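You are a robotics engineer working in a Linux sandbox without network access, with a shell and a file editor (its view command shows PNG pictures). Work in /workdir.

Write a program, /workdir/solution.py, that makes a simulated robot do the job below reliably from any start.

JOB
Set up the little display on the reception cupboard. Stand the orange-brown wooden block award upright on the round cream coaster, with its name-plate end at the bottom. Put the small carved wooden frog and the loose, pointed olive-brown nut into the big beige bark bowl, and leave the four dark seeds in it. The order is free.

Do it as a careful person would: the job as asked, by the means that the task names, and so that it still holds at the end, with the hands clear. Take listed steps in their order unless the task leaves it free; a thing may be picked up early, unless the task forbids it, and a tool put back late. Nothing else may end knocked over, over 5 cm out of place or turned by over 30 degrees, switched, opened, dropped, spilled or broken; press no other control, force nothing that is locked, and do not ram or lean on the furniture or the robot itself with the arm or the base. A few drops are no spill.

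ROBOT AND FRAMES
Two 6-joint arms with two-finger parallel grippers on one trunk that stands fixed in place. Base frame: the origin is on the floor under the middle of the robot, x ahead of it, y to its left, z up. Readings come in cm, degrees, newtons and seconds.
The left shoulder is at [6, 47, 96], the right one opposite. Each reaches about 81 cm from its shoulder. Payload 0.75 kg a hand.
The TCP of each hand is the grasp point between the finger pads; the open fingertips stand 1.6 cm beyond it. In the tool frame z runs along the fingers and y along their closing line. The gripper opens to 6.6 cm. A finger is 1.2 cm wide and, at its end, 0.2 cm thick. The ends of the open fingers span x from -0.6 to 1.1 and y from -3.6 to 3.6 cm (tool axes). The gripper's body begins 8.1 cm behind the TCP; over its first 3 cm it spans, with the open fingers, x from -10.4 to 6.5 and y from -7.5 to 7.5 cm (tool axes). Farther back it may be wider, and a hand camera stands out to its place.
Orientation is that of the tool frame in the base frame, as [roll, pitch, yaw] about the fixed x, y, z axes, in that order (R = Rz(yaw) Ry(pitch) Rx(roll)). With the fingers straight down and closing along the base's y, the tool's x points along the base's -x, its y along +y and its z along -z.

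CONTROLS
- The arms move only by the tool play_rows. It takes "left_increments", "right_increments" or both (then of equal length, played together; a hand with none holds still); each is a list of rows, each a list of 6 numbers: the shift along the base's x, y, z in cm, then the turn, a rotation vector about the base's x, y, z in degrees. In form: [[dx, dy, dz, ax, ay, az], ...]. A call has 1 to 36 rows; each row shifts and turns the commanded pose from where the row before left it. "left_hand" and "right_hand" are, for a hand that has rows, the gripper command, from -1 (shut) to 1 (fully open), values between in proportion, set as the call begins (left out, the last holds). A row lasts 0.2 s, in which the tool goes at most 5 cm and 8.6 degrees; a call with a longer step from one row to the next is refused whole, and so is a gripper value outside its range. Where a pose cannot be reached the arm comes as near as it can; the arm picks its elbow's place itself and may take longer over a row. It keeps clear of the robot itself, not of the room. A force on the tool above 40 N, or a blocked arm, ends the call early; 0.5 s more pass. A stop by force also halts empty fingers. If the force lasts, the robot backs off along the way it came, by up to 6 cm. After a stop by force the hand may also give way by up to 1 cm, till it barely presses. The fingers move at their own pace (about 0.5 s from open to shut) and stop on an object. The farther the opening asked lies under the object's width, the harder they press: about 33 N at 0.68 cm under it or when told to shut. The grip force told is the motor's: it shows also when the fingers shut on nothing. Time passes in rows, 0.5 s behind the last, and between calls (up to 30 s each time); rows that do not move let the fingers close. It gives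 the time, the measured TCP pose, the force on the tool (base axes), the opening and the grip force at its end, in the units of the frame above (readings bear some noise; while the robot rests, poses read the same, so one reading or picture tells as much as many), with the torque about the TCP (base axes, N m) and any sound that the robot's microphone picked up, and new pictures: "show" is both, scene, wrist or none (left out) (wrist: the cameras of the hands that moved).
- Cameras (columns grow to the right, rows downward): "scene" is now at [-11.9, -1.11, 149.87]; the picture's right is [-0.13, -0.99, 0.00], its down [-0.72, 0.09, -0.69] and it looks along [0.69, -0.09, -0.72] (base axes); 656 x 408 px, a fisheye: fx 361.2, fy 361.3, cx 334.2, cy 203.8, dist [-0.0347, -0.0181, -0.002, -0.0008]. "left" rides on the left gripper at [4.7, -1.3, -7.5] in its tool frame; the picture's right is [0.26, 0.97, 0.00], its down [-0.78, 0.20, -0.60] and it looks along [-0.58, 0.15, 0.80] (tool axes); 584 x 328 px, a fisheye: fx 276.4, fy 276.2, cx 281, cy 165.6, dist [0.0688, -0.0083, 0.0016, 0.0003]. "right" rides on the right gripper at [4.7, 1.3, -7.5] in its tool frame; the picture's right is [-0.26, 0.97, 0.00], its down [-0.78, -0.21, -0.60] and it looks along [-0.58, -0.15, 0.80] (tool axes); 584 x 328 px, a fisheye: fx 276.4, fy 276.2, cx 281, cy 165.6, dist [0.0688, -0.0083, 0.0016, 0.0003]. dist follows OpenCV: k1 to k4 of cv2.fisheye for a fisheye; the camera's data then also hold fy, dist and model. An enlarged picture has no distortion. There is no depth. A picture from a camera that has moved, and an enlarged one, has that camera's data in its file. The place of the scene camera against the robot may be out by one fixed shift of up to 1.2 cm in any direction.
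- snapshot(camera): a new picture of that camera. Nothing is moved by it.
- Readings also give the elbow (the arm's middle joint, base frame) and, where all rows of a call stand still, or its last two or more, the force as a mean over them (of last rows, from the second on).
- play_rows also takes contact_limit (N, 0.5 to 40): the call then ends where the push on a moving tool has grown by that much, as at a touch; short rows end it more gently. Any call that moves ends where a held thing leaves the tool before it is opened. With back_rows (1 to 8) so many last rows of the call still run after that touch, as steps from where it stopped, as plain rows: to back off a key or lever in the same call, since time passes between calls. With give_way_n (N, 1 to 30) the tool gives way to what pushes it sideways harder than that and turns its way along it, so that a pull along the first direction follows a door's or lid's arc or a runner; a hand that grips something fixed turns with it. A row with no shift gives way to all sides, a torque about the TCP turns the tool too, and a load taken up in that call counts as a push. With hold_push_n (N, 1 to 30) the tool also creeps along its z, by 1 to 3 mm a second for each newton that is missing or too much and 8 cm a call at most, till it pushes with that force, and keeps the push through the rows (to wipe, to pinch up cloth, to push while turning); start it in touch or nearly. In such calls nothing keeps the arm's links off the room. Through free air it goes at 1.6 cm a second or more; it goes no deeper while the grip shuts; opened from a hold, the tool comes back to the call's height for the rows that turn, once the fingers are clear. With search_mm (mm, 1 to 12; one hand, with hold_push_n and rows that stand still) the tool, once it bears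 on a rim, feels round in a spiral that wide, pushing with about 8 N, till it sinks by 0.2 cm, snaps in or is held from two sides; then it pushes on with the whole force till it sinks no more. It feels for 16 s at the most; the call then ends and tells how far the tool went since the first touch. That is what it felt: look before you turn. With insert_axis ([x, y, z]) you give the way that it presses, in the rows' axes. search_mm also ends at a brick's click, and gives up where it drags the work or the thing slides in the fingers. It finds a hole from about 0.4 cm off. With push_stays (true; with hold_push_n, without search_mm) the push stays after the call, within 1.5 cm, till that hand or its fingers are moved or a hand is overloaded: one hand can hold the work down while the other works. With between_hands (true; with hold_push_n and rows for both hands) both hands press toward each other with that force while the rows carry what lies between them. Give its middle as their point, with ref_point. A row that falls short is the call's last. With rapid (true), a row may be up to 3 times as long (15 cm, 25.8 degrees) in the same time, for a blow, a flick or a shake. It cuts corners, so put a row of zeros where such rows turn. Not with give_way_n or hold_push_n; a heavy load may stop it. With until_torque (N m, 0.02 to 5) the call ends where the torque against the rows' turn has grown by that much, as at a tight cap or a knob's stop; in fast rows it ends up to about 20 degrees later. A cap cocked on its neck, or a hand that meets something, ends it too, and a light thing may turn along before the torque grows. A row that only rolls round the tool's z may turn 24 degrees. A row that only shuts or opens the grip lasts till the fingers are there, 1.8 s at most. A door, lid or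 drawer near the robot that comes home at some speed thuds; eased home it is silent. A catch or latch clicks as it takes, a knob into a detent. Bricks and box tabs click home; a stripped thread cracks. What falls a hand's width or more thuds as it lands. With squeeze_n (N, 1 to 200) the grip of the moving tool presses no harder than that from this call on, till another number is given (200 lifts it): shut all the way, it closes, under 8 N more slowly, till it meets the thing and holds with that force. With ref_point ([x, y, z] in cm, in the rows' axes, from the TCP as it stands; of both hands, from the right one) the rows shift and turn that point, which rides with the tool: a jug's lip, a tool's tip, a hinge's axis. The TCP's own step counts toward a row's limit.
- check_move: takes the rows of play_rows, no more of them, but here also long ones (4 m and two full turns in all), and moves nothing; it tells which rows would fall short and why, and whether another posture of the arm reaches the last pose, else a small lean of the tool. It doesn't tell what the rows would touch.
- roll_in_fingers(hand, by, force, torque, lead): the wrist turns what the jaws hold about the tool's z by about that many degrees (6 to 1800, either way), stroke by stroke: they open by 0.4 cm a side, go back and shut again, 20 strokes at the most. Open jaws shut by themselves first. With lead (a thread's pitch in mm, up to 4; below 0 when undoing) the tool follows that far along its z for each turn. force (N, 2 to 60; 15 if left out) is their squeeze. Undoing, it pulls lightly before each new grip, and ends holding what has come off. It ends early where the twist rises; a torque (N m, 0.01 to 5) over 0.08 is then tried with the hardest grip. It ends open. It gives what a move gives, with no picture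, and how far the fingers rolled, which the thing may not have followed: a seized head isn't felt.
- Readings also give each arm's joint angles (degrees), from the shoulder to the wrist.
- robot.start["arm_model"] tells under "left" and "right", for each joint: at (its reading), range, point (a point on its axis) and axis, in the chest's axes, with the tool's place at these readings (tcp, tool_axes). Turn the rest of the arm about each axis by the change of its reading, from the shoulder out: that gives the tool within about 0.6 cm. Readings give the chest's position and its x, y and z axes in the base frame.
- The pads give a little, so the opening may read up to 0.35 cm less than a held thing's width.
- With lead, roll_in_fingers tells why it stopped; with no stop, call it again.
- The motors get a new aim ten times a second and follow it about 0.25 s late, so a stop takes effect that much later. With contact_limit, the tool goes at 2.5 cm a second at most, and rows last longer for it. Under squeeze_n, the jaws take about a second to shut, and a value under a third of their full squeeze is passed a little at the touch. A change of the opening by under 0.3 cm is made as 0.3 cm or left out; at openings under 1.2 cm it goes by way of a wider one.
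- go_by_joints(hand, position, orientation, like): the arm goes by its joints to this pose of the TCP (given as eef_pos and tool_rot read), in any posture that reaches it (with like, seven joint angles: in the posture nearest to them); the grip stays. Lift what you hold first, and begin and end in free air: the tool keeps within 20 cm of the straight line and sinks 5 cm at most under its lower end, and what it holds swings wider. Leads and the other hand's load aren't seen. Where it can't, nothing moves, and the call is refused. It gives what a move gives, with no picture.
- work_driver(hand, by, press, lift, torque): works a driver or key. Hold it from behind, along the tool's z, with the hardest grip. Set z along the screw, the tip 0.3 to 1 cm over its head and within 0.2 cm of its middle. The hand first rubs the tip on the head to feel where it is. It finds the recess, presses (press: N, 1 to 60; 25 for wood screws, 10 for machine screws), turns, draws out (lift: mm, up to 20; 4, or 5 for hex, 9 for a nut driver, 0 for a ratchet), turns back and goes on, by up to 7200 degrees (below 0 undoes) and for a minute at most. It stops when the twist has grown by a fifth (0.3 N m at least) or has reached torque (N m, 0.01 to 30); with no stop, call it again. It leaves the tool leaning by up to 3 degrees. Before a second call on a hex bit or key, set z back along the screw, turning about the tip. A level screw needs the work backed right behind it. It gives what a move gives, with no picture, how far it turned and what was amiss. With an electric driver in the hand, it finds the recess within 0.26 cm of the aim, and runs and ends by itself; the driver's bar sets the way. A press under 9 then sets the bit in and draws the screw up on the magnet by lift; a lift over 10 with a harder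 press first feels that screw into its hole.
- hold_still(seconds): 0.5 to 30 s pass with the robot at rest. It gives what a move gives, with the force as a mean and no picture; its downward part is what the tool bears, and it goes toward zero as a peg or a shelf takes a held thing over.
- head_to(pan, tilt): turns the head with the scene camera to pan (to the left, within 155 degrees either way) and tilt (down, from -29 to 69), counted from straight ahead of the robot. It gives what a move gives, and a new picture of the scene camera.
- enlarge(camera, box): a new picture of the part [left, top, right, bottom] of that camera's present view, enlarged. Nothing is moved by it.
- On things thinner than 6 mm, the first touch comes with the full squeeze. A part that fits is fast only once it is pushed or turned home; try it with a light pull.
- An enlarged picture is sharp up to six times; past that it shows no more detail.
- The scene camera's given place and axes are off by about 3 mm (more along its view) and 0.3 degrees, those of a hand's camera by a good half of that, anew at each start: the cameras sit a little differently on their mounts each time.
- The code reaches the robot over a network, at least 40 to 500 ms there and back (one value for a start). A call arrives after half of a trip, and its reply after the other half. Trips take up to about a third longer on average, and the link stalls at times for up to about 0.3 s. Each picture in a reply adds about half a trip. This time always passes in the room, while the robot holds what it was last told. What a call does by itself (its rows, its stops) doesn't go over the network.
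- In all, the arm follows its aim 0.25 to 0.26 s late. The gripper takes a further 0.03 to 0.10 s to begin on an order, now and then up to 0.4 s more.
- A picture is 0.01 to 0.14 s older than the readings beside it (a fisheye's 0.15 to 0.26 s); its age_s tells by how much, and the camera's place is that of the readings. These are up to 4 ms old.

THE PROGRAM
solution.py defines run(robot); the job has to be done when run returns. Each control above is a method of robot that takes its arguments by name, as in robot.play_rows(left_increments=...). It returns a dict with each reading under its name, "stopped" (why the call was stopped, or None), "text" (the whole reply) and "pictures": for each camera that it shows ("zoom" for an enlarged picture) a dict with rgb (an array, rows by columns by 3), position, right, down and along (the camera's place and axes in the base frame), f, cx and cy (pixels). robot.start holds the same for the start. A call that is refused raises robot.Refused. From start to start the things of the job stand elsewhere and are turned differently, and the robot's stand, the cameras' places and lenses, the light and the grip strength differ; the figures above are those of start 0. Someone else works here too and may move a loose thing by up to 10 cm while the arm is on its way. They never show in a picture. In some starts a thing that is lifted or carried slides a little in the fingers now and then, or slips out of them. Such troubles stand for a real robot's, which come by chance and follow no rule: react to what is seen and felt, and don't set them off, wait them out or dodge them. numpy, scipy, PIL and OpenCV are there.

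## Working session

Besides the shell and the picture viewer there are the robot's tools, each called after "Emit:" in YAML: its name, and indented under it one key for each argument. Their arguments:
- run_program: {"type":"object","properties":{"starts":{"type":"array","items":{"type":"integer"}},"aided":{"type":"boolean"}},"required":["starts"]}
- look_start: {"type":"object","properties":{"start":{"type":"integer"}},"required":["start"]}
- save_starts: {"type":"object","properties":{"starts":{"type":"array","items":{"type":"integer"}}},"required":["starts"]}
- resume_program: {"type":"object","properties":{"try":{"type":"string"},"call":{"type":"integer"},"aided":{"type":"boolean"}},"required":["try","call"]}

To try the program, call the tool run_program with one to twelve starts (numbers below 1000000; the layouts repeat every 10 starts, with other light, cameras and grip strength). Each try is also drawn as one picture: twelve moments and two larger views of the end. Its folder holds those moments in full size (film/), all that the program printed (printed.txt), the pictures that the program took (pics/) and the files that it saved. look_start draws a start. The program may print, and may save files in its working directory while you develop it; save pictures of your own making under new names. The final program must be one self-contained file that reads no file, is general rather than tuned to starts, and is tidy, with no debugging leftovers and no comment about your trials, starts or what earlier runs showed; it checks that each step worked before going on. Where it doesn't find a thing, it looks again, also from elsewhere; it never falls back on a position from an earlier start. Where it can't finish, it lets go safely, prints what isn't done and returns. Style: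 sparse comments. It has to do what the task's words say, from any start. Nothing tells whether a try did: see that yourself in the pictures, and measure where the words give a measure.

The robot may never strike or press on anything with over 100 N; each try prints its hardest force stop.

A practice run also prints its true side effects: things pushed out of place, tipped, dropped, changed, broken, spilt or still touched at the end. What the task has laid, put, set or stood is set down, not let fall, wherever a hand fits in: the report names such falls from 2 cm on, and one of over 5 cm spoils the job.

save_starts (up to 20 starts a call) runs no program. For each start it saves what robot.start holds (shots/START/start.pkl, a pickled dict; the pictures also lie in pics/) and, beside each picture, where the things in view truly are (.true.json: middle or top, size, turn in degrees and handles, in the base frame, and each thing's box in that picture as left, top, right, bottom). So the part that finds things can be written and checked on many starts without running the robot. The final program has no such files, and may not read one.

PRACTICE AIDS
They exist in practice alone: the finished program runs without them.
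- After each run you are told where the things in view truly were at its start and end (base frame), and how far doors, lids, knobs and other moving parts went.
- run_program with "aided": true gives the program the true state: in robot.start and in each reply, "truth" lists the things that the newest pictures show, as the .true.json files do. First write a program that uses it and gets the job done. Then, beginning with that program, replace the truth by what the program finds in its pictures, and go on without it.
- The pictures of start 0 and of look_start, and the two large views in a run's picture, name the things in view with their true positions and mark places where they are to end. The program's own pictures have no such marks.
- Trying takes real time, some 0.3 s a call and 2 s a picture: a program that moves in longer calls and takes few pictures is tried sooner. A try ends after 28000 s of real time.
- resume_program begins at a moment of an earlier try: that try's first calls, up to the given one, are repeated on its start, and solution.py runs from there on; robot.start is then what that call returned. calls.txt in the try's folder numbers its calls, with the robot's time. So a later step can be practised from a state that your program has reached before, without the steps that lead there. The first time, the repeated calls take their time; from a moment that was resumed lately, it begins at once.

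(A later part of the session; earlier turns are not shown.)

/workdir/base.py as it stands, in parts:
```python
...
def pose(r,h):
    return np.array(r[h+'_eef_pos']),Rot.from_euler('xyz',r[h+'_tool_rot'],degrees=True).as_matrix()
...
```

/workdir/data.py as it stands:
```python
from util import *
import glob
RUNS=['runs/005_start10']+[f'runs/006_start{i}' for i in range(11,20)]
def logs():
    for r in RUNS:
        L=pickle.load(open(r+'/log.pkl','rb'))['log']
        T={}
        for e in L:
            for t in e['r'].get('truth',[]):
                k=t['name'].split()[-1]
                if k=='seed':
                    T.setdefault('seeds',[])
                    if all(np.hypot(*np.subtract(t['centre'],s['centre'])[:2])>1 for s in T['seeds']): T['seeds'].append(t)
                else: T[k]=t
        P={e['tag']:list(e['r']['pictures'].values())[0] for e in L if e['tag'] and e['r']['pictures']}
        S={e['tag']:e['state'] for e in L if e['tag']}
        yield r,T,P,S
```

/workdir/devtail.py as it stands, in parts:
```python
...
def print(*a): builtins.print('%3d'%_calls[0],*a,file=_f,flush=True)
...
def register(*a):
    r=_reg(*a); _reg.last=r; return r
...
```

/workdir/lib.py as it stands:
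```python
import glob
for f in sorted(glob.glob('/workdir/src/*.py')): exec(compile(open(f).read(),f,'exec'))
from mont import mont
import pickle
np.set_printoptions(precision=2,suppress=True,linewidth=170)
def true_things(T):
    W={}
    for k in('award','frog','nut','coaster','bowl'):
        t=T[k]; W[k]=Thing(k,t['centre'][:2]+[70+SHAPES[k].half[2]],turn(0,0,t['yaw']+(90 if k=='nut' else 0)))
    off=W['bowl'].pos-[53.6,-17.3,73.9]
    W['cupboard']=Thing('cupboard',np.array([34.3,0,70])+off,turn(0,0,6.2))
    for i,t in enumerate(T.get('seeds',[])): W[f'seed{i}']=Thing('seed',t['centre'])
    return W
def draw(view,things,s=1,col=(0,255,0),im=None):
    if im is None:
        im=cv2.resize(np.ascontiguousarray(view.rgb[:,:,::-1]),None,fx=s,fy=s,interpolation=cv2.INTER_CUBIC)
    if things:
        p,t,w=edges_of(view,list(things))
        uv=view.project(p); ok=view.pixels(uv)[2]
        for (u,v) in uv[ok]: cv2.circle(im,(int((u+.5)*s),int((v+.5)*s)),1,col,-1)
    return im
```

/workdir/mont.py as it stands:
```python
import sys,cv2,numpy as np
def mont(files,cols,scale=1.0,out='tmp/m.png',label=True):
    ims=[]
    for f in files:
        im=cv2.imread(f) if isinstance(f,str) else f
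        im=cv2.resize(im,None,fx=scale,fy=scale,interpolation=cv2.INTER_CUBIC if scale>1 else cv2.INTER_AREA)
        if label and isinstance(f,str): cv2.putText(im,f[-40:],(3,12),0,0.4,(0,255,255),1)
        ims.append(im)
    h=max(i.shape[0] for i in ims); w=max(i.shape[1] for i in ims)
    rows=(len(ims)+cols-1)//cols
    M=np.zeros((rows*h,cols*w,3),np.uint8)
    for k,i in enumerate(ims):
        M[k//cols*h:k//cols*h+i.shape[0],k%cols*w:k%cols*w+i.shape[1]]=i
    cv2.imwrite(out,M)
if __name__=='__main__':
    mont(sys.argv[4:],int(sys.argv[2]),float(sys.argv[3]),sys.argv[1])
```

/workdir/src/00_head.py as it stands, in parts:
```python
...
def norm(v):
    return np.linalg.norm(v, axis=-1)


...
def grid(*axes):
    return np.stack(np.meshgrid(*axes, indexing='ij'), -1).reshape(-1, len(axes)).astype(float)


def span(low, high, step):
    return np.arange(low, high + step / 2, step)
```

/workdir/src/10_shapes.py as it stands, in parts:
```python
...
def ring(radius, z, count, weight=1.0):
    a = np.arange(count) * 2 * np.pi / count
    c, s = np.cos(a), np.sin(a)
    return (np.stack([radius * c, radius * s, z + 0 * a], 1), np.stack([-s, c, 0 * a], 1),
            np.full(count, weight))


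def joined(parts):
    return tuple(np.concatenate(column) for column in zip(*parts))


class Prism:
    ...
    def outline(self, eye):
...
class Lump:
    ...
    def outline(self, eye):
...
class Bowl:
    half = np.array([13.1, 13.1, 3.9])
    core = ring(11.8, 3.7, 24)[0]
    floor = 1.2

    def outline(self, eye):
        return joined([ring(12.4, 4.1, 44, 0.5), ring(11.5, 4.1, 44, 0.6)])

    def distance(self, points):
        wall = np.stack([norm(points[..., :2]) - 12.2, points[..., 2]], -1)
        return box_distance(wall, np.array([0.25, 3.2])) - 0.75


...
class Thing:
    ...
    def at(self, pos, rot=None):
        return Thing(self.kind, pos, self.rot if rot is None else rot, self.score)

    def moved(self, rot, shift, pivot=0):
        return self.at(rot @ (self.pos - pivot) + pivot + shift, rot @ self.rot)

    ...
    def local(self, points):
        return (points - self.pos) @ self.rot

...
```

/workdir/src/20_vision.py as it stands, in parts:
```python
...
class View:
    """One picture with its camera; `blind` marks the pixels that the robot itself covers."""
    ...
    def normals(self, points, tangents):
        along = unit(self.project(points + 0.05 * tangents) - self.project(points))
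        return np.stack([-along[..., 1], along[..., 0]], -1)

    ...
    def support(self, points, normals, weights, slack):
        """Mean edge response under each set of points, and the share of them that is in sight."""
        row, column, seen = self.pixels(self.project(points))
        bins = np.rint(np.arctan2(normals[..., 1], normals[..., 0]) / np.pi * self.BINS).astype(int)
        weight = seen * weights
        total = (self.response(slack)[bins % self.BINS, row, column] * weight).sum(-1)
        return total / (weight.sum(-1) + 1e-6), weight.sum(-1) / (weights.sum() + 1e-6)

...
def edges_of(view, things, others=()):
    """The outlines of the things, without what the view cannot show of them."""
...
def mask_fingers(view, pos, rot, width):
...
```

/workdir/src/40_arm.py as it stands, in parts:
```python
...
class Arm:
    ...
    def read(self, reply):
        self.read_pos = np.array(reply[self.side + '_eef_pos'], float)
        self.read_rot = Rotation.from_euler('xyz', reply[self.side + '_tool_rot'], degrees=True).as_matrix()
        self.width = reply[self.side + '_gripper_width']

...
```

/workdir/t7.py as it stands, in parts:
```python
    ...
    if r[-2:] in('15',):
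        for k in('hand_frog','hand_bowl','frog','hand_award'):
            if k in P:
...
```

```bash
cd /workdir && sed 's/  */ /g; s/\[ /[/g' runs/009_start4/out.txt | grep -v "^ *[0-9]* look" | cut -c1-200 | sed 's/q0 .*want/want/' | head -120
```

```text
 1 follow l 3.5 err [0.1 -0.1 0.4] [-0.9 -0. 0. ] want [2.6 -26.2 111.6 -0. 94.7 2.6] dq [0.5 0.3 -1. -0.9 0.8 0.4] lead0 [0. 0. 0. 0. 0. 0.]
 2 follow r 3.5 err [-0.1 0.2 0.3] [0.8 -0.1 0.1] want [-12.8 -25.2 110.8 0. 94.4 -12.8] dq [-0.3 -0.1 -0.4 0.8 0.6 -0.3] lead0 [0. 0. 0. 0. 0. 0.]
 5 SURVEY t=7 cupboard [34.4 0. 70. ] y6 s0.92 | bowl [53.5 -17.6 73.9] y0 s0.69 | award [43. -0.8 76.3] y86 s0.80 | coaster [43.3 23.1 70.3] y0 s0.95 | frog [44.1 -34.4 72.5] y-135 s0.69 | nut [50.1 
 5 PLAN left award coaster c0.2 g0.2 lean-16 tilt-0 o6.6 [43.3 23.1 76.8]
 7 follow l 3.5 err [-0.3 0.5 -0.4] [-0.2 1.1 0.1] want [-44.6 38.7 60.1 -12.8 71.2 52.8] dq [0.5 -0.8 2.2 -1.1 -0.6 0.7] lead0 [-0.1 -0.7 0.4 0. -0.1 -0.1]
 8 confirm award [43.3 -0.8 76.3] y92 s0.64 moved [0.3 -0.1 -0. ]
 9 follow l 3.5 err [0.1 -0.2 -0.1] [1.9 1.4 -1.6] want [-47.8 47.4 55.9 -13.3 65.4 -133.3] dq [-0. 3.1 -5.9 0.5 5.4 0.2] lead0 [-0.1 0.7 -0.4 0. 0.1 -0.1]
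 10 confirm award [43.3 -0.9 76.2] y94 s0.74 moved [-0. -0. -0.]
 11 follow l 0.9 err [-0.2 0.1 -1.6] [0.9 1.1 0.5] want [-48.4 48.7 56.6 -10.7 63.1 -135.5] dq [-0. 1.7 -0.1 -0.2 -0.2 -0.4] lead0 [-0.1 -0.7 0.4 0. -0.1 -0.1]
 11 the left hand ended 1.6 cm off its aim
 13 follow l 0.9 err [0.2 -0.3 -0.4] [0.3 0.1 0.2] want [-48.3 46.9 51.7 -10.3 71. -137.5] dq [-0.1 1.6 -2.3 0.2 0.9 -0.5] lead0 [-0.1 -0.7 0.4 0. 0.1 0.1]
 14 follow l 3.5 err [0.5 -0.7 2.7] [-1.9 3.4 -0.4] want [2.3 -26.7 111.9 0.4 94.1 5.4] dq [-0.3 3.7 -7.9 -1.8 7.6 -0.2] lead0 [0.1 -0.7 0.4 0. -0.1 0.1]
 16 SURVEY t=35 bowl [53.1 -16.8 73.9] y-0 s0.74 seeds 4 [('b', 0.74), ('a', 0.73), ('a', 0.64), ('c', 0.95), ('f', 0.67), ('n', 0.74)]
 16 PLAN left nut right c1.4 g0.0 lean0 tilt0 o5.4 [39.4 10.1 71.2]
 18 follow l 3.5 err [-0.2 0.5 -0.4] [-0.1 2. 0.1] want [-38.9 38. 74.3 6.3 60.1 118.2] dq [0.8 0.3 -0.1 -1.6 1.1 1.4] lead0 [0.1 -0.7 0.4 0. -0.1 0.1]
 19 confirm nut [49.9 14.2 71.2] y30 s0.49 moved [-0.1 -0.1 -0. ]
 20 follow l 3.5 err [-0.4 0.2 -0.3] [0.6 0.3 -0.5] want [-32.5 56.3 53.3 -6.6 73.5 121.7] dq [-0.2 -0.4 1.3 0.4 -0.4 0.2] lead0 [-0.1 0.4 -0.3 0. -0.1 -0.1]
 21 confirm nut [50. 14.2 71.2] y30 s0.58 moved [0.1 0. -0. ]
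 23 follow l 0.9 err [-0. 0.1 0.1] [0. 0. 0.2] want [-33.9 57. 55.1 -6. 71.4 121. ] dq [0.1 -0.2 0.3 -0. -0.1 -0.1] lead0 [0.1 0.7 -0.4 0. 0.1 -0.1]
 23 settle [-0. 0.1 0.1] -> [-0. 0.1 0.1] 0.2 calls 0
 24 follow l 0.9 err [-0.1 0.2 -0.2] [0.4 0.2 -0. ] want [-34.5 61. 55.6 -6.2 66.8 121. ] dq [0.1 0. 0.3 0.2 -0. -0. ] lead0 [-0.1 0.7 0.1 0. -0.1 0. ]
 25 follow l 0.3 err [0.1 -0.2 0. ] [0. -0.4 -0.3] want [-34.5 61.3 55.6 -6.2 66.5 121. ] dq [-0.2 0.2 -0.5 0.3 -0.1 -0.1] lead0 [-0.1 0.7 -0.4 0. -0.1 0.1]
 26 follow l 0.3 err [-0. -0.2 -0.1] [0. -0.2 -0.3] want [-34.5 61.3 55.6 -6.2 66.5 121. ] dq [-0.3 0.2 -0.4 0.1 0. -0.1] lead0 [0.1 0.5 0.1 0. -0.1 0.1]
 27 follow l 0.3 err [-0. -0.2 -0.1] [-0.4 0.2 0.1] want [-34.5 61.3 55.6 -6.2 66.5 121. ] dq [0. 0.3 -0.4 -0.5 0.1 0.1] lead0 [0.1 -0.7 0.4 0. 0.1 0.1]
 27 settle [-0.1 0.2 0.1] -> [-0. -0.2 -0.1] 0.5 calls 3
 28 shut 2.5 hand moved [-0.1 0.3 -0. ]
 29 follow l 0.9 err [-0.3 0.2 -1.1] [0.4 0.7 -0.2] want [-34.3 59.1 56.5 -6.6 67.9 120.8] dq [0. 1.2 -0.1 -0. -0.2 0.2] lead0 [0.1 -0.7 0.4 0. -0.1 -0. ]
 30 load nut d [-0. -0. 0.1] [-2. 1.5 0.6] w 2.5 at [49.6 14.5 71.8] true [49.5, 14.6, 71.9] 1
 31 follow l 1.5 err [0.4 -0.1 1.3] [1.3 -1.4 -0.1] want [-45.8 50.5 75.3 -11.2 53.6 73.2] dq [-0.5 -1. -1.2 2.6 1.9 -2.1] lead0 [0.1 -0.7 0.4 0. 0.1 -0.1]
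 32 load nut d [-0. 0. -0.1] [2.6 2.3 -0.7] w 2.5 at [40.1 7.4 74.1] true [40.2, 7.4, 74.1] 3
 33 follow l 0.9 err [-0.2 -0.1 -0.6] [0.6 0.3 -0.2] want [-45.4 48.6 79.8 -13.7 47.6 76.3] dq [-0.4 0.9 -0.6 0.4 0.3 -0.4] lead0 [0.1 0.7 0.4 0. -0.1 0.1]
 34 follow l 0.3 err [0.1 0.1 -0.2] [-0. 0.3 0.5] want [-45.4 48.6 79.8 -13.7 47.6 76.3] dq [0.2 0.3 -0.2 -0.3 0.1 -0.2] lead0 [0.1 -0.7 0.4 0. -0.1 0.1]
 34 settle [-0.2 -0.1 -0.6] -> [0.1 0.1 -0.2] 0.6 calls 1
 35 follow l 0.9 err [0.1 0. 0.3] [-0.5 -0.3 -0.1] want [-45.4 49.5 79.6 -13.8 46.9 76.6] dq [0.2 -0.6 0.4 -0.3 -0.4 0.6] lead0 [-0.1 -0.7 0.4 0. -0.1 0.1]
 36 follow l 0.3 err [0.2 0.1 0.4] [-0.3 -0.5 -0.1] want [-45.4 49.6 79.6 -13.9 46.8 76.6] dq [0.2 -0.7 0.5 0.1 -0.3 0.3] lead0 [-0.1 0.7 -0. 0. 0.1 -0.1]
 37 follow l 0.3 err [0.1 -0.1 0.1] [-0. -0.2 0. ] want [-45.4 49.6 79.6 -13.9 46.8 76.6] dq [-0.1 0.1 -0.4 0.2 0.2 -0.2] lead0 [-0.1 0.7 -0.4 0. 0.1 -0.1]
 38 follow l 0.3 err [-0. -0.1 0. ] [-0.1 0.2 0.3] want [-45.4 49.6 79.6 -13.9 46.8 76.6] dq [-0. 0.1 -0.3 -0.2 0.2 -0.3] lead0 [-0. 0.6 0. 0. -0. 0.1]
 38 settle [0.1 0. 0.4] -> [-0. -0.1 0. ] 0.4 calls 3
 40 lower [0.2 -0.1 0. ] calls 2 base z 70.73
 42 follow l 0.9 err [-0.3 0.2 -1.5] [1.1 0.9 0. ] want [-45.4 42.3 80.4 -12.9 52.1 74.4] dq [-0.2 1.8 -0.4 0.2 -0.1 -0.3] lead0 [0.1 -0.7 0.4 0. -0.1 0.1]
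 43 follow l 3.5 err [-0. -0.4 -0. ] [-0.3 0. -0.1] want [-41.5 35.9 83.6 -12.2 57.4 77. ] dq [-0.3 0.4 -0.6 -0.3 0. -0.1] lead0 [0.1 -0.7 0.4 0. 0.1 0.1]
 44 confirm nut [39.7 7.5 71.2] y67 s0.62 moved [0. -0. -0.]
 45 follow l 3.5 err [0.7 -0.6 1.5] [1.8 -0. -1. ] want [2.5 -25.3 110.9 0.1 95.8 5.5] dq [-3. 1.5 -4.1 1.7 2.5 -1.8] lead0 [0.1 -0.7 0.4 0. 0.1 0.1]
 47 SURVEY t=81 bowl [53.9 -17.5 73.9] y-0 s0.64 seeds 4 [('b', 0.64), ('a', 0.72), ('a', 0.64), ('c', 0.96), ('f', 0.66), ('n', 0.65)]
 47 PLAN left award coaster c0.2 g0.2 lean16 tilt0 o6.6 [43.3 23.1 76.8]
 49 follow l 3.5 err [-0.2 0.5 -0.6] [2.6 0.9 0.2] want [-47.5 41.9 53.4 -11.3 71.2 -136.3] dq [-0.2 1. -1.1 1.3 2.5 -1. ] lead0 [0.1 -0.7 0.4 0. -0.1 0.1]
 50 confirm award [43.3 -0.8 76.2] y92 s0.71 moved [-0. 0. -0.]
 51 follow l 3.5 err [-0.1 -0.3 -0.6] [0.5 0.9 0.3] want [-49.1 47.4 55.6 -9.3 63.9 -136.1] dq [-0.1 1.5 -1.7 -0.2 1.1 -0.6] lead0 [0.1 -0.3 0.4 0. -0.1 0.1]
 52 confirm award [43.3 -0.8 76.2] y93 s0.78 moved [-0. 0. -0.]
 53 follow l 0.9 err [-0.4 0.2 -2. ] [1.2 1.1 -0.4] want [-49.2 47.3 59.3 -8.9 59.9 -135.9] dq [-0.2 1.7 0.5 -0.2 -0.5 0.4] lead0 [0. -0.7 0.4 0. -0.1 0.1]
 53 the left hand ended 2.1 cm off its aim
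 55 follow l 0.9 err [0. -0.2 -0.7] [0.5 0.4 -0.3] want [-49.2 45.2 55.4 -8.4 67.6 -136.9] dq [-0.1 1.4 -1.4 0. 0.7 0.1] lead0 [0.1 -0.7 -0.1 0. 0.1 -0.1]
 56 follow l 3.5 err [0.6 -0.8 2.6] [-2.2 3.1 -0.4] want [4.7 -26.5 111.8 -2.3 94.4 7.3] dq [-0.3 3.7 -7.6 -2. 7.2 -0.6] lead0 [0.1 -0.7 0.4 0. -0.1 -0.1]
 58 SURVEY t=100 bowl [53.1 -16.8 73.9] y-0 s0.74 seeds 4 [('b', 0.74), ('a', 0.71), ('a', 0.69), ('c', 0.96), ('f', 0.66), ('n', 0.66)]
 58 PLAN left award coaster c0.2 g0.2 lean16 tilt0 o6.6 [43.3 23.1 76.8]
 60 follow l 3.5 err [0. 0.5 -0.7] [2.2 1.1 -0.4] want [-48.6 41.2 54. -8.2 71.4 -137.2] dq [0.2 1.4 -1.6 0.6 2.6 0.2] lead0 [0.1 -0.7 0.4 0. -0.1 0.1]
 61 confirm award [43.3 -0.8 76.2] y93 s0.72 moved [-0. 0. -0.]
 62 follow l 3.5 err [-0.3 0.1 -0.8] [1.1 0.7 -0.1] want [-49.6 46.8 56.8 -8.5 63. -137.3] dq [-0.1 0.9 -0.3 0.2 0.7 -0.2] lead0 [-0.1 -0.7 0.4 0. -0.1 -0.1]
 63 confirm award [43.3 -0.8 76.2] y93 s0.80 moved [0. -0. -0.]
 64 follow l 0.9 err [-0.1 -0.2 -0.3] [-0.1 0.4 0.1] want [-49.2 47.4 59.4 -8.9 60. -135.9] dq [-0.1 0.4 -0.2 -0.3 -0.1 -0.1] lead0 [0. -0.2 0.4 0. -0.1 0.1]
 64 settle [-0.1 -0.2 -0.3] -> [-0.1 -0.2 -0.3] 0.4 calls 0
 65 follow l 0.9 err [-0.1 0.3 -0.7] [0.3 0.5 0.2] want [-49.9 52.8 56.8 -8.9 57. -136.2] dq [0.2 0.4 0.6 -0.2 -0.5 0.1] lead0 [0.1 -0.7 0.4 0. -0.1 0.1]
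 66 follow l 0.3 err [0.1 -0.2 0. ] [-0. -0.4 0.2] want [-49.9 53.2 56.6 -9. 56.8 -136.2] dq [-0.1 0.3 -0.6 0.5 -0. -0.5] lead0 [-0.1 0.3 -0.4 0. 0.1 -0.1]
 67 follow l 0.3 err [-0.2 -0.1 -0.2] [-0.1 0.3 -0.4] want [-49.9 53.2 56.6 -9. 56.8 -136.2] dq [-0.1 0.3 -0.2 -0.4 -0. 0.4] lead0 [0. -0. 0.2 0. 0.1 0.1]
 68 follow l 0.3 err [-0.1 -0. -0.3] [0.1 0.2 -0.1] want [-49.9 53.2 56.6 -9. 56.8 -136.2] dq [-0. 0.3 -0. -0.1 -0.1 0.2] lead0 [0.1 -0.7 0.4 0. 0.1 -0.1]
 69 follow l 0.3 err [-0. 0. -0.3] [0.2 -0. 0.1] want [-49.9 53.2 56.6 -9. 56.8 -136.2] dq [-0. 0.3 0. 0.2 -0.3 -0.2] lead0 [0.1 -0.7 0.4 0. 0.1 -0.1]
 69 settle [-0.1 0.3 -0.4] -> [-0. 0. -0.3] 0.2 calls 4
 70 shut 3.98 hand moved [-0. 0.1 0. ]
 71 follow l 0.9 err [-0.1 0.2 -1.5] [0.8 0.7 0.3] want [-50. 52. 56. -8.4 59. -136.9] dq [0. 1.6 -0.3 0. -0.3 -0.3] lead0 [0.1 -0.7 0.4 0. 0.1 0.1]
 72 load award d [-0. -0. 0.1] [-0.3 0.9 -0. ] w 3.98 at [43.2 -0.6 76.5] true [42.9, -0.5, 76.6] 1
 73 follow l 1.5 err [0. -0.6 1.6] [-1.2 0.2 -0.3] want [-28.3 25.2 106. -16.4 40.5 -107.3] dq [-0.1 -1.5 -1. -1.1 2.2 0.4] lead0 [0.1 -0.7 -0.1 0. 0.1 0.1]
 74 load award d [-0. 0. 0.] [0.1 -0. 0.1] w 3.98 at [43.3 22.4 79.8] true [43.2, 22.4, 79.9] 1
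 75 follow l 0.9 err [0.1 -0.1 1.1] [-0.8 -1. 0.1] want [-28.2 25.3 105.9 -16.4 40.7 -106.9] dq [0. -1.6 0.3 -0.4 0.1 0.2] lead0 [0.1 0.7 0.4 0. -0.1 -0.1]
 76 follow l 0.3 err [0.3 -0.1 0.9] [-0.8 -1.4 -0.3] want [-28.2 25.3 105.9 -16.4 40.7 -106.9] dq [0.1 -1.4 0.4 -0.4 -0.6 0.8] lead0 [0.1 0.7 0.1 0. -0.1 -0.1]
 77 follow l 0.3 err [-0.1 0.2 -0.2] [0.2 0. 0.2] want [-28.2 25.3 105.9 -16.4 40.7 -106.9] dq [0.1 0. 0.5 0.2 -0.4 -0.2] lead0 [-0.1 0.7 -0.4 0. 0.1 -0.1]
 77 settle [0.1 -0.1 1.1] -> [-0.1 0.2 -0.2] 0.3 calls 2
 78 follow l 0.9 err [-0.1 0.1 0. ] [0.4 0.5 0.2] want [-28.2 26.1 106.1 -16.8 39.7 -106.4] dq [0.1 0. -0.2 0.5 0.7 -0.6] lead0 [-0.1 0.7 -0.4 0. 0.1 0.1]
 78 settle [-0.1 0.1 0.1] -> [-0.1 0.1 0.1] 0.7 calls 0
 82 lower [0.3 -0.3 -0.9] calls 4 base z 70.54
 84 follow l 0.9 err [-0.3 0.1 -0.7] [0.7 1.3 0.2] want [-28.3 20.5 103.7 -14.8 46.4 -109.5] dq [-0.1 0.9 0. 0.2 0.4 -0.5] lead0 [-0.1 0.7 -0.2 0. -0.1 0.1]
 85 follow l 3.5 err [0.2 -0.2 -0. ] [-0.2 -0.1 -0.3] want [-26.5 13.2 100. -12.7 58.9 -111.5] dq [-0. 0.4 -0.5 -0.2 -0. 0.4] lead0 [-0. -0.7 -0.4 0. -0.1 0.1]
 86 confirm award [43.4 23.1 76.8] y92 s0.69 moved [0.1 0. -0. ]
 87 follow l 3.5 err [0.5 -0.4 1.3] [-1.9 1.7 0. ] want [3.5 -26.6 111.8 -0.9 94.2 6.3] dq [0.5 2.2 -4.2 -1.8 3.7 0.1] lead0 [0.1 -0.7 0.1 0. 0.1 -0.1]
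 89 SURVEY t=145 bowl [54. -17.5 73.9] y-0 s0.66 seeds 4 [('b', 0.66), ('a', 0.68), ('f', 0.68), ('n', 0.67)]
 89 PLAN right nut bowl c0.7 g0.5 lean-24 tilt0 o5.4 [52.9 -9.6 72.4]
 91 follow r 3.5 err [-0.2 -0.7 -0.5] [-0.7 0.3 -0.2] want [55.7 37.4 81.7 7.2 37.4 -15.6] dq [-0.2 -0.3 1.5 -0.2 -0.3 0.1] lead0 [0.1 -0.6 0. 0. -0.1 0.1]
 92 confirm nut [39.7 7.5 71.2] y67 s0.48 moved [0. 0. 0.]
 93 follow r 3.5 err [-0.2 -0. -0.2] [-0.1 0.1 -0.1] want [56.1 48.5 73.9 7.6 33.8 -17. ] dq [0.1 0.1 0.3 -0.1 -0.3 0.3] lead0 [0.1 0.7 -0.4 0. 0.1 -0.1]
 94 confirm nut [39.7 7.5 71.2] y70 s0.57 moved [-0. -0. 0.]
 96 follow r 0.9 err [-0.2 -0. -0.1] [0.1 0. -0.1] want [55.5 52.7 67.3 10.5 37. -22.3] dq [0.2 -0.2 0.6 0. -0.5 0.2] lead0 [-0. 0.6 -0.4 0. 0.1 -0.1]
 96 settle [-0.2 -0. -0.1] -> [-0.2 -0. -0.1] 0.1 calls 0
 97 follow r 0.9 err [0.2 -0.2 0. ] [-0.2 0.2 -0.1] want [55.9 60.6 59.1 10.2 37.2 -21.6] dq [-0.3 -0.1 0. 0.1 0.3 -0.2] lead0 [-0.1 0.7 -0.4 0. 0.1 -0.1]
 98 follow r 0.3 err [0. 0.1 -0.1] [-0.3 0.2 -0. ] want [55.9 61.2 58.4 10.2 37.3 -21.5] dq [0. 0.4 -0.9 -0.2 0.8 0.2] lead0 [0.1 0.7 -0.4 0. -0.1 0.1]
 98 settle [0.1 -0.3 0.3] -> [0. 0.1 -0.1] 0.4 calls 1
 99 shut 2.62 hand moved [0. 0.1 0. ]
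100 follow r 0.9 err [-0.2 -0.3 -1.6] [-0.9 0.6 0.1] want [55.9 59.6 58.1 9.7 39.5 -20.9] dq [-0. 1.7 -0.4 0.1 -0.2 -0.2] lead0 [0.1 0.3 0.4 0. -0.1 -0.1]
101 load nut d [0.1 -0. -0.2] [0.9 -3.6 2.6] w 2.62 at [39.4 7. 71.5] true [39.5, 6.9, 71.4] 1
102 follow r 1.5 err [0.3 0.7 1.6] [1.7 0.9 -0.5] want [31.8 52.8 56. 19.8 63.4 -70.6] dq [-0.2 0.4 -3.5 1.6 2.9 0.8] lead0 [0. -0.7 0.4 0. 0.1 0.1]
103 load nut d [-0. -0. -0.] [1.1 -1.8 0.3] w 2.62 at [53.3 -9.3 81.9] true [53.1, -9.6, 81.5] 2
104 follow r 0.9 err [0.3 -0. 0.2] [0.7 -0.3 0.2] want [32.4 53.7 53.4 18. 65.3 -68.3] dq [-0.3 0.1 -0.3 0.5 -0.2 -0.8] lead0 [0.1 0.3 0.4 0. -0.1 -0.1]
105 follow r 0.3 err [-0.1 -0. -0.1] [-0.2 0.3 0.3] want [32.4 53.7 53.4 18. 65.3 -68.3] dq [0. 0.2 -0.3 -0. 0.5 -0.1] lead0 [0.1 0.6 0.4 0. 0. 0.1]
105 settle [0.3 -0. 0.2] -> [-0.1 -0. -0.1] 0.4 calls 1
106 follow r 0.9 err [-0.2 -0.3 -0.2] [-0.6 0.2 -0.1] want [32.4 60.7 53.8 19.3 58.3 -71. ] dq [-0. -0.3 1. -0.4 -0.3 0.2] lead0 [0.1 -0.7 0.4 0. -0.1 0.1]
107 follow r 0.3 err [-0. 0.1 -0.1] [-0. -0.3 -0.2] want [32.4 60.8 53.8 19.3 58.2 -71. ] dq [0.1 -0.1 0.3 -0.2 -0.5 0.3] lead0 [-0.1 0.7 -0.4 0. 0.1 -0.1]
107 settle [-0.2 -0.3 -0.1] -> [-0. 0.1 -0.1] 0.4 calls 1
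110 lower [0.1 0.1 -0.5] calls 3 base z 71.29
112 follow r 0.9 err [-0.2 0. -1.8] [-0.5 1.4 0.3] want [32.5 55.3 53.9 18.4 62.7 -69. ] dq [0. 2.6 -1.5 0.3 0.4 -0.2] lead0 [-0. 0.7 -0.4 0. 0.1 -0.1]
113 follow r 3.5 err [0.4 0.4 0.8] [0.6 -0.4 0.3] want [30. 38.3 78.3 16.1 49. -74.9] dq [-0. -0.1 -1.4 0.3 0.9 -0.3] lead0 [-0.1 -0.7 0.4 0. -0.1 0.1]
114 the nut is not where it was seen
116 follow r 0.9 err [0.3 0. 0.2] [0.1 -0.3 -0.1] want [30.4 31.8 76.4 14.7 56.2 -72.3] dq [-0.1 0.3 -0.9 -0.1 0.3 0. ] lead0 [-0.1 -0.6 0.4 0. -0.1 0.1]
117 follow r 3.5 err [0.6 0.6 2.3] [-2.1 -0.4 1.2] want [-12.5 -25.3 110.9 -0.3 94.3 -13.1] dq [3.5 0.8 -5. -2. 3.5 2. ] lead0 [0.1 -0.7 0.4 0. -0.1 0.1]
119 SURVEY t=195 bowl [53.1 -16.8 73.9] y-0 s0.76 | nut [53.5 -9.8 72.4] y-113 s0.57 tilt180 seeds 4 [('b', 0.76), ('a', 0.73), ('f', 0.67)]
119 PLAN right frog bowl c0.5 g0.0 lean0 tilt0 o5.1 [46.6 -16.8 73.7]
121 follow r 3.5 err [-0.2 -0.2 -0. ] [0.3 -0.1 -0.6] want [16.2 15.3 108.8 -0.3 55.7 -28.9] dq [-0.3 -0.4 0.7 0.3 -0.5 0.1] lead0 [-0.1 -0.7 0.4 0. -0.1 -0.1]
122 confirm frog [44.1 -34.4 72.5] y-134 s0.76 moved [-0. 0. 0.]
123 follow r 3.5 err [0.1 -0. 0.1] [0.3 -0. 0. ] want [16.3 24.2 111.1 0.5 44.7 -30.5] dq [-0.3 -0.1 -0.1 0.4 0.1 -0.6] lead0 [0.1 0.7 -0.4 0. 0.1 -0.1]
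124 confirm frog [44.1 -34.4 72.5] y-135 s0.82 moved [0. -0. -0.]
126 follow r 0.9 err [-0.1 -0.1 0.1] [0.2 -0. 0.5] want [17. 27.4 109.4 0.6 43.3 -29.2] dq [-0.2 -0.3 0.3 0.3 -0.1 -0.9] lead0 [0.1 0.7 0.4 0. -0.1 0.1]
126 settle [-0.1 -0.1 0.1] -> [-0.1 -0.1 0.1] 0.5 calls 0
127 follow r 0.9 err [-0.1 0. -0.1] [-0.1 0.1 -0.2] want [17. 33.5 109.3 0.6 37.2 -29.3] dq [0.1 0. 0.2 -0. -0.1 0.3] lead0 [0.1 0.7 -0.4 0. -0.1 0.1]
```

View /workdir/runs/009_start4/film.png

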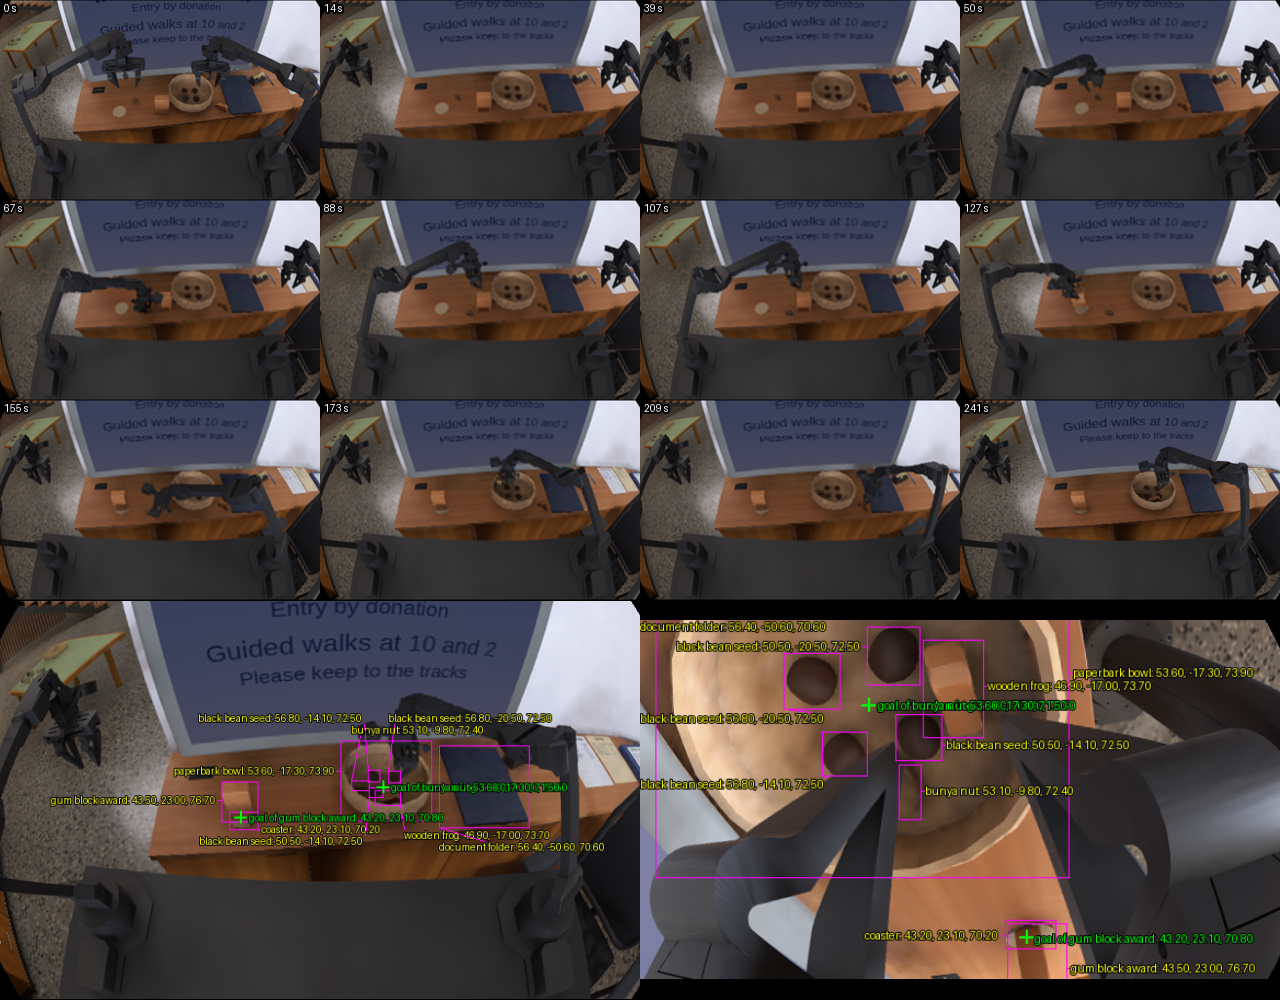

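```bash
cd /workdir && python3 mont.py tmp/a.png 3 0.8 runs/009_start4/v{030,072,074,101,103,114}_look.jpg $(ls runs/009_start4/v1[2-4]*look.jpg | tail -3) && python3 - <<'EOF'
import cv2,numpy as np
a=cv2.imread('/workdir/tmp/a.png')
h=[cv2.imread(f'/workdir/runs/009_start4/{f}.jpg')[200:462,x:x+467] for f,x in (('v089_head1',0),('v119_head1',0),('v089_head0',150))]
h=np.hstack(h); cv2.imwrite('/workdir/tmp/a.png',np.vstack([a[:,:h.shape[1]],h]))
EOF
```

```text
(no output)
```

View /workdir/tmp/a.png

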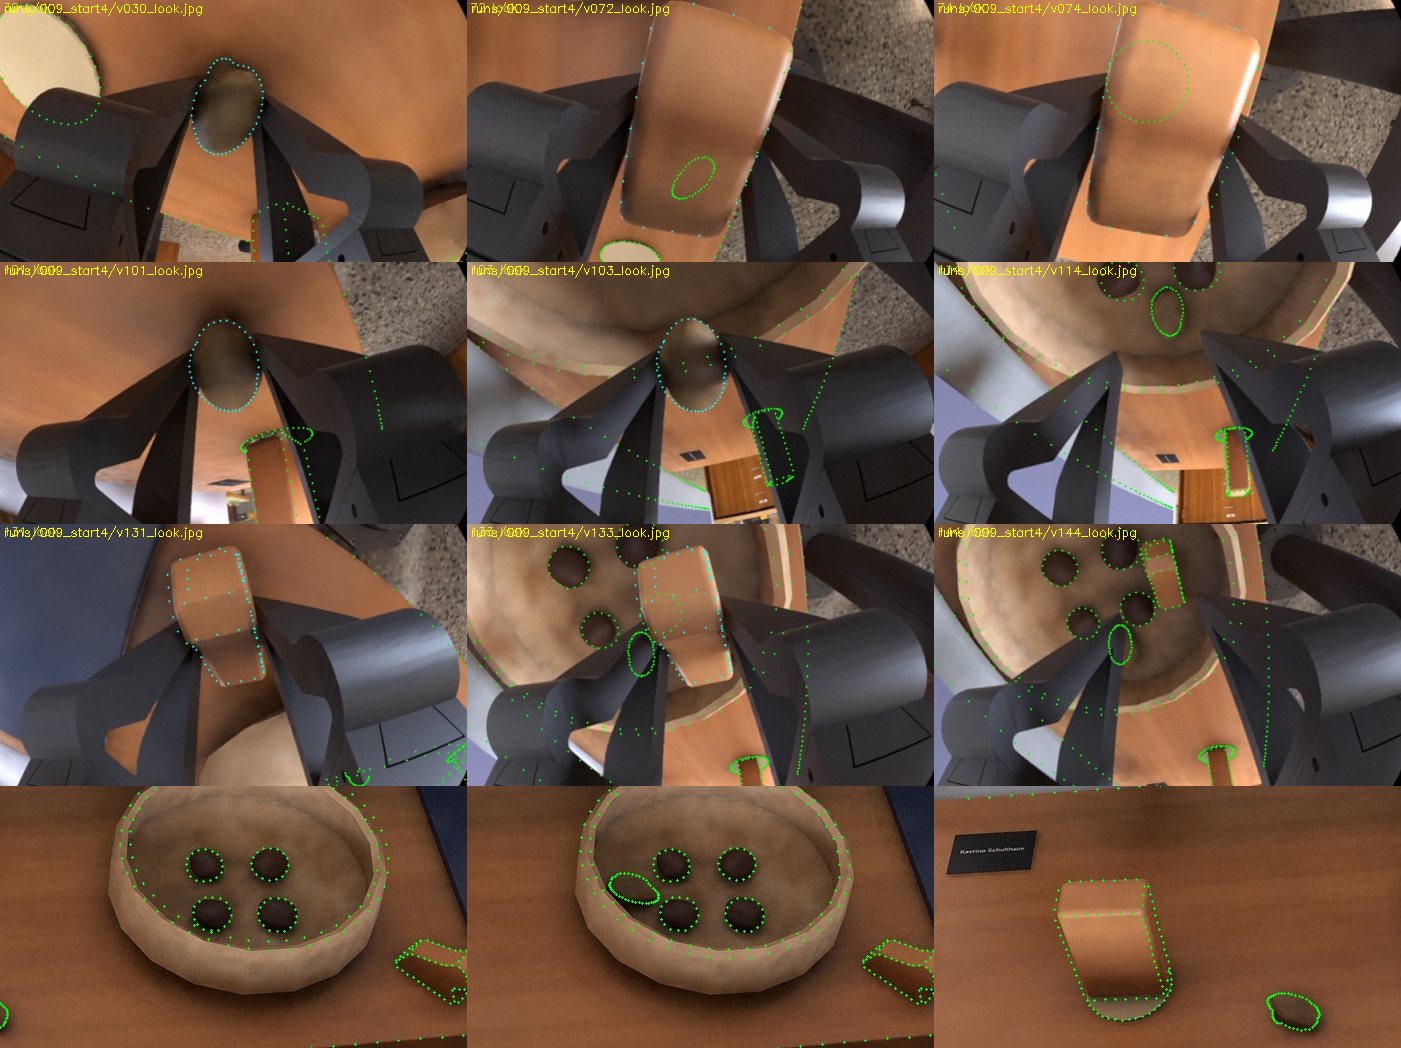

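```bash
cd /workdir && python3 - <<'EOF'
s=open('src/10_shapes.py').read()
s=s.replace("""        return joined([ring(12.4, 4.1, 44, 0.5), ring(11.5, 4.1, 44, 0.6)])
""","""        parts = [ring(11.45, 3.9, 48, 0.7)]
        for radius, z in self.wall:
            points, tangents, weights = ring(radius, z, 48, 0.5)
            keep = weights > 0
            for other, height in self.wall:
                crossing = points + (eye - points) * (height - z) / (eye[2] - z)
                keep &= norm(crossing[:, :2]) > other - 0.01
            parts.append((points[keep], tangents[keep], weights[keep]))
        return joined(parts)
""").replace("""    floor = 1.2
""","""    wall = ((12.35, 3.85), (12.95, -0.3))
    floor = 1.2
""")
open('src/10_shapes.py','w').write(s)
EOF
cat > t3.py <<'EOF'
from lib import *
from data import logs
from base import pose
D=[]
for r,T,P,S in logs():
    W=true_things(T)
    for tag in ('ovR','hand_bowl','hand_frog'):
        if tag not in P: continue
        v=View(P[tag]); ref=[t for k,t in W.items() if k!='bowl']
        if tag=='ovR':
            ref=[W['frog'],W['award']]+[t for k,t in W.items() if 'seed' in k]
            pts,t,w=edges_of(v,ref,[W['bowl']]);n=v.normals(pts,t)
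            G=grid(span(-2.5,2.5,.1),span(-2.5,2.5,.1),[0]); d=G[np.argmax(v.support(pts+G[:,None],n,w,1)[0])]
            D.append((tag,v,W['bowl'].at(W['bowl'].pos+d)))
        else:
            p,R=pose(S[tag],'right'); mask_fingers(v,p,R,6.6)
            rot,sh,sc=register(v,ref,p,.6,3,[W['bowl']]); D.append((tag,v,W['bowl'].moved(rot,sh,p)))
R=span(12.4,13.6,.15); Z=span(-3,1.5,.5)
for tags in(['ovR'],['hand_bowl','hand_frog']):
    print('    ',' '.join('%4.1f'%x for x in R))
    for z in Z:
        m=[]
        for rr in R:
            Bowl.wall=((12.35,3.85),(rr,z)); a=[]
            for tag,v,b in D:
                if tag not in tags: continue
                p,t,w=b.outline(v.pos); k=b.local(p)[:,2]<2; s,sh=v.support(p[k],v.normals(p[k],t[k]),w[k],1)
                if sh>.2: a.append(s)
            m.append(np.mean(a))
        print('%4.1f'%z,' '.join('%4d'%(100*x) for x in m))
Bowl.wall=((12.35,3.85),(12.95,-.8))
ims=[draw(v,[b])[:330] if tag!='ovR' else draw(v,[b])[150:480,:584] for tag,v,b in D[:5]]
ims.append(cv2.imread(sorted(glob.glob('runs/009_start4/pics/11[0-4]_right.png'))[-1]))
mont(ims,3,.8,'tmp/a.png')
EOF
python3 t3.py
```

```text
     12.4 12.6 12.7 12.9 13.0 13.2 13.3 13.5 13.6
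-3.0   62   60   59   56   55   51   47   41   32
-2.5   71   72   71   65   62   59   55   49   41
-2.0   74   77   81   79   75   69   62   55   48
-1.5   73   79   83   84   81   79   73   65   55
-1.0   64   74   83   85   84   83   80   73   65
-0.5   46   61   76   84   84   83   81   77   71
 0.0   26   40   57   71   80   82   81   77   72
 0.5   21   29   38   47   60   70   75   76   74
 1.0   20   26   32   37   43   51   57   64   68
 1.5   19   26   33   36   39   42   46   48   51
     12.4 12.6 12.7 12.9 13.0 13.2 13.3 13.5 13.6
-3.0   29   28   31   31   31   29   24   19   16
-2.5   35   36   37   38   38   36   32   25   19
-2.0   36   42   47   47   46   43   37   30   23
-1.5   30   41   50   55   55   51   43   34   27
-1.0   18   30   49   60   62   61   53   42   33
-0.5   11   19   35   53   63   64   59   49   39
 0.0   10   14   26   40   51   56   55   49   42
 0.5    9   16   26   35   43   47   46   42   38
 1.0   11   17   28   36   39   40   38   33   30
 1.5   11   20   29   35   37   35   32   27   24
```

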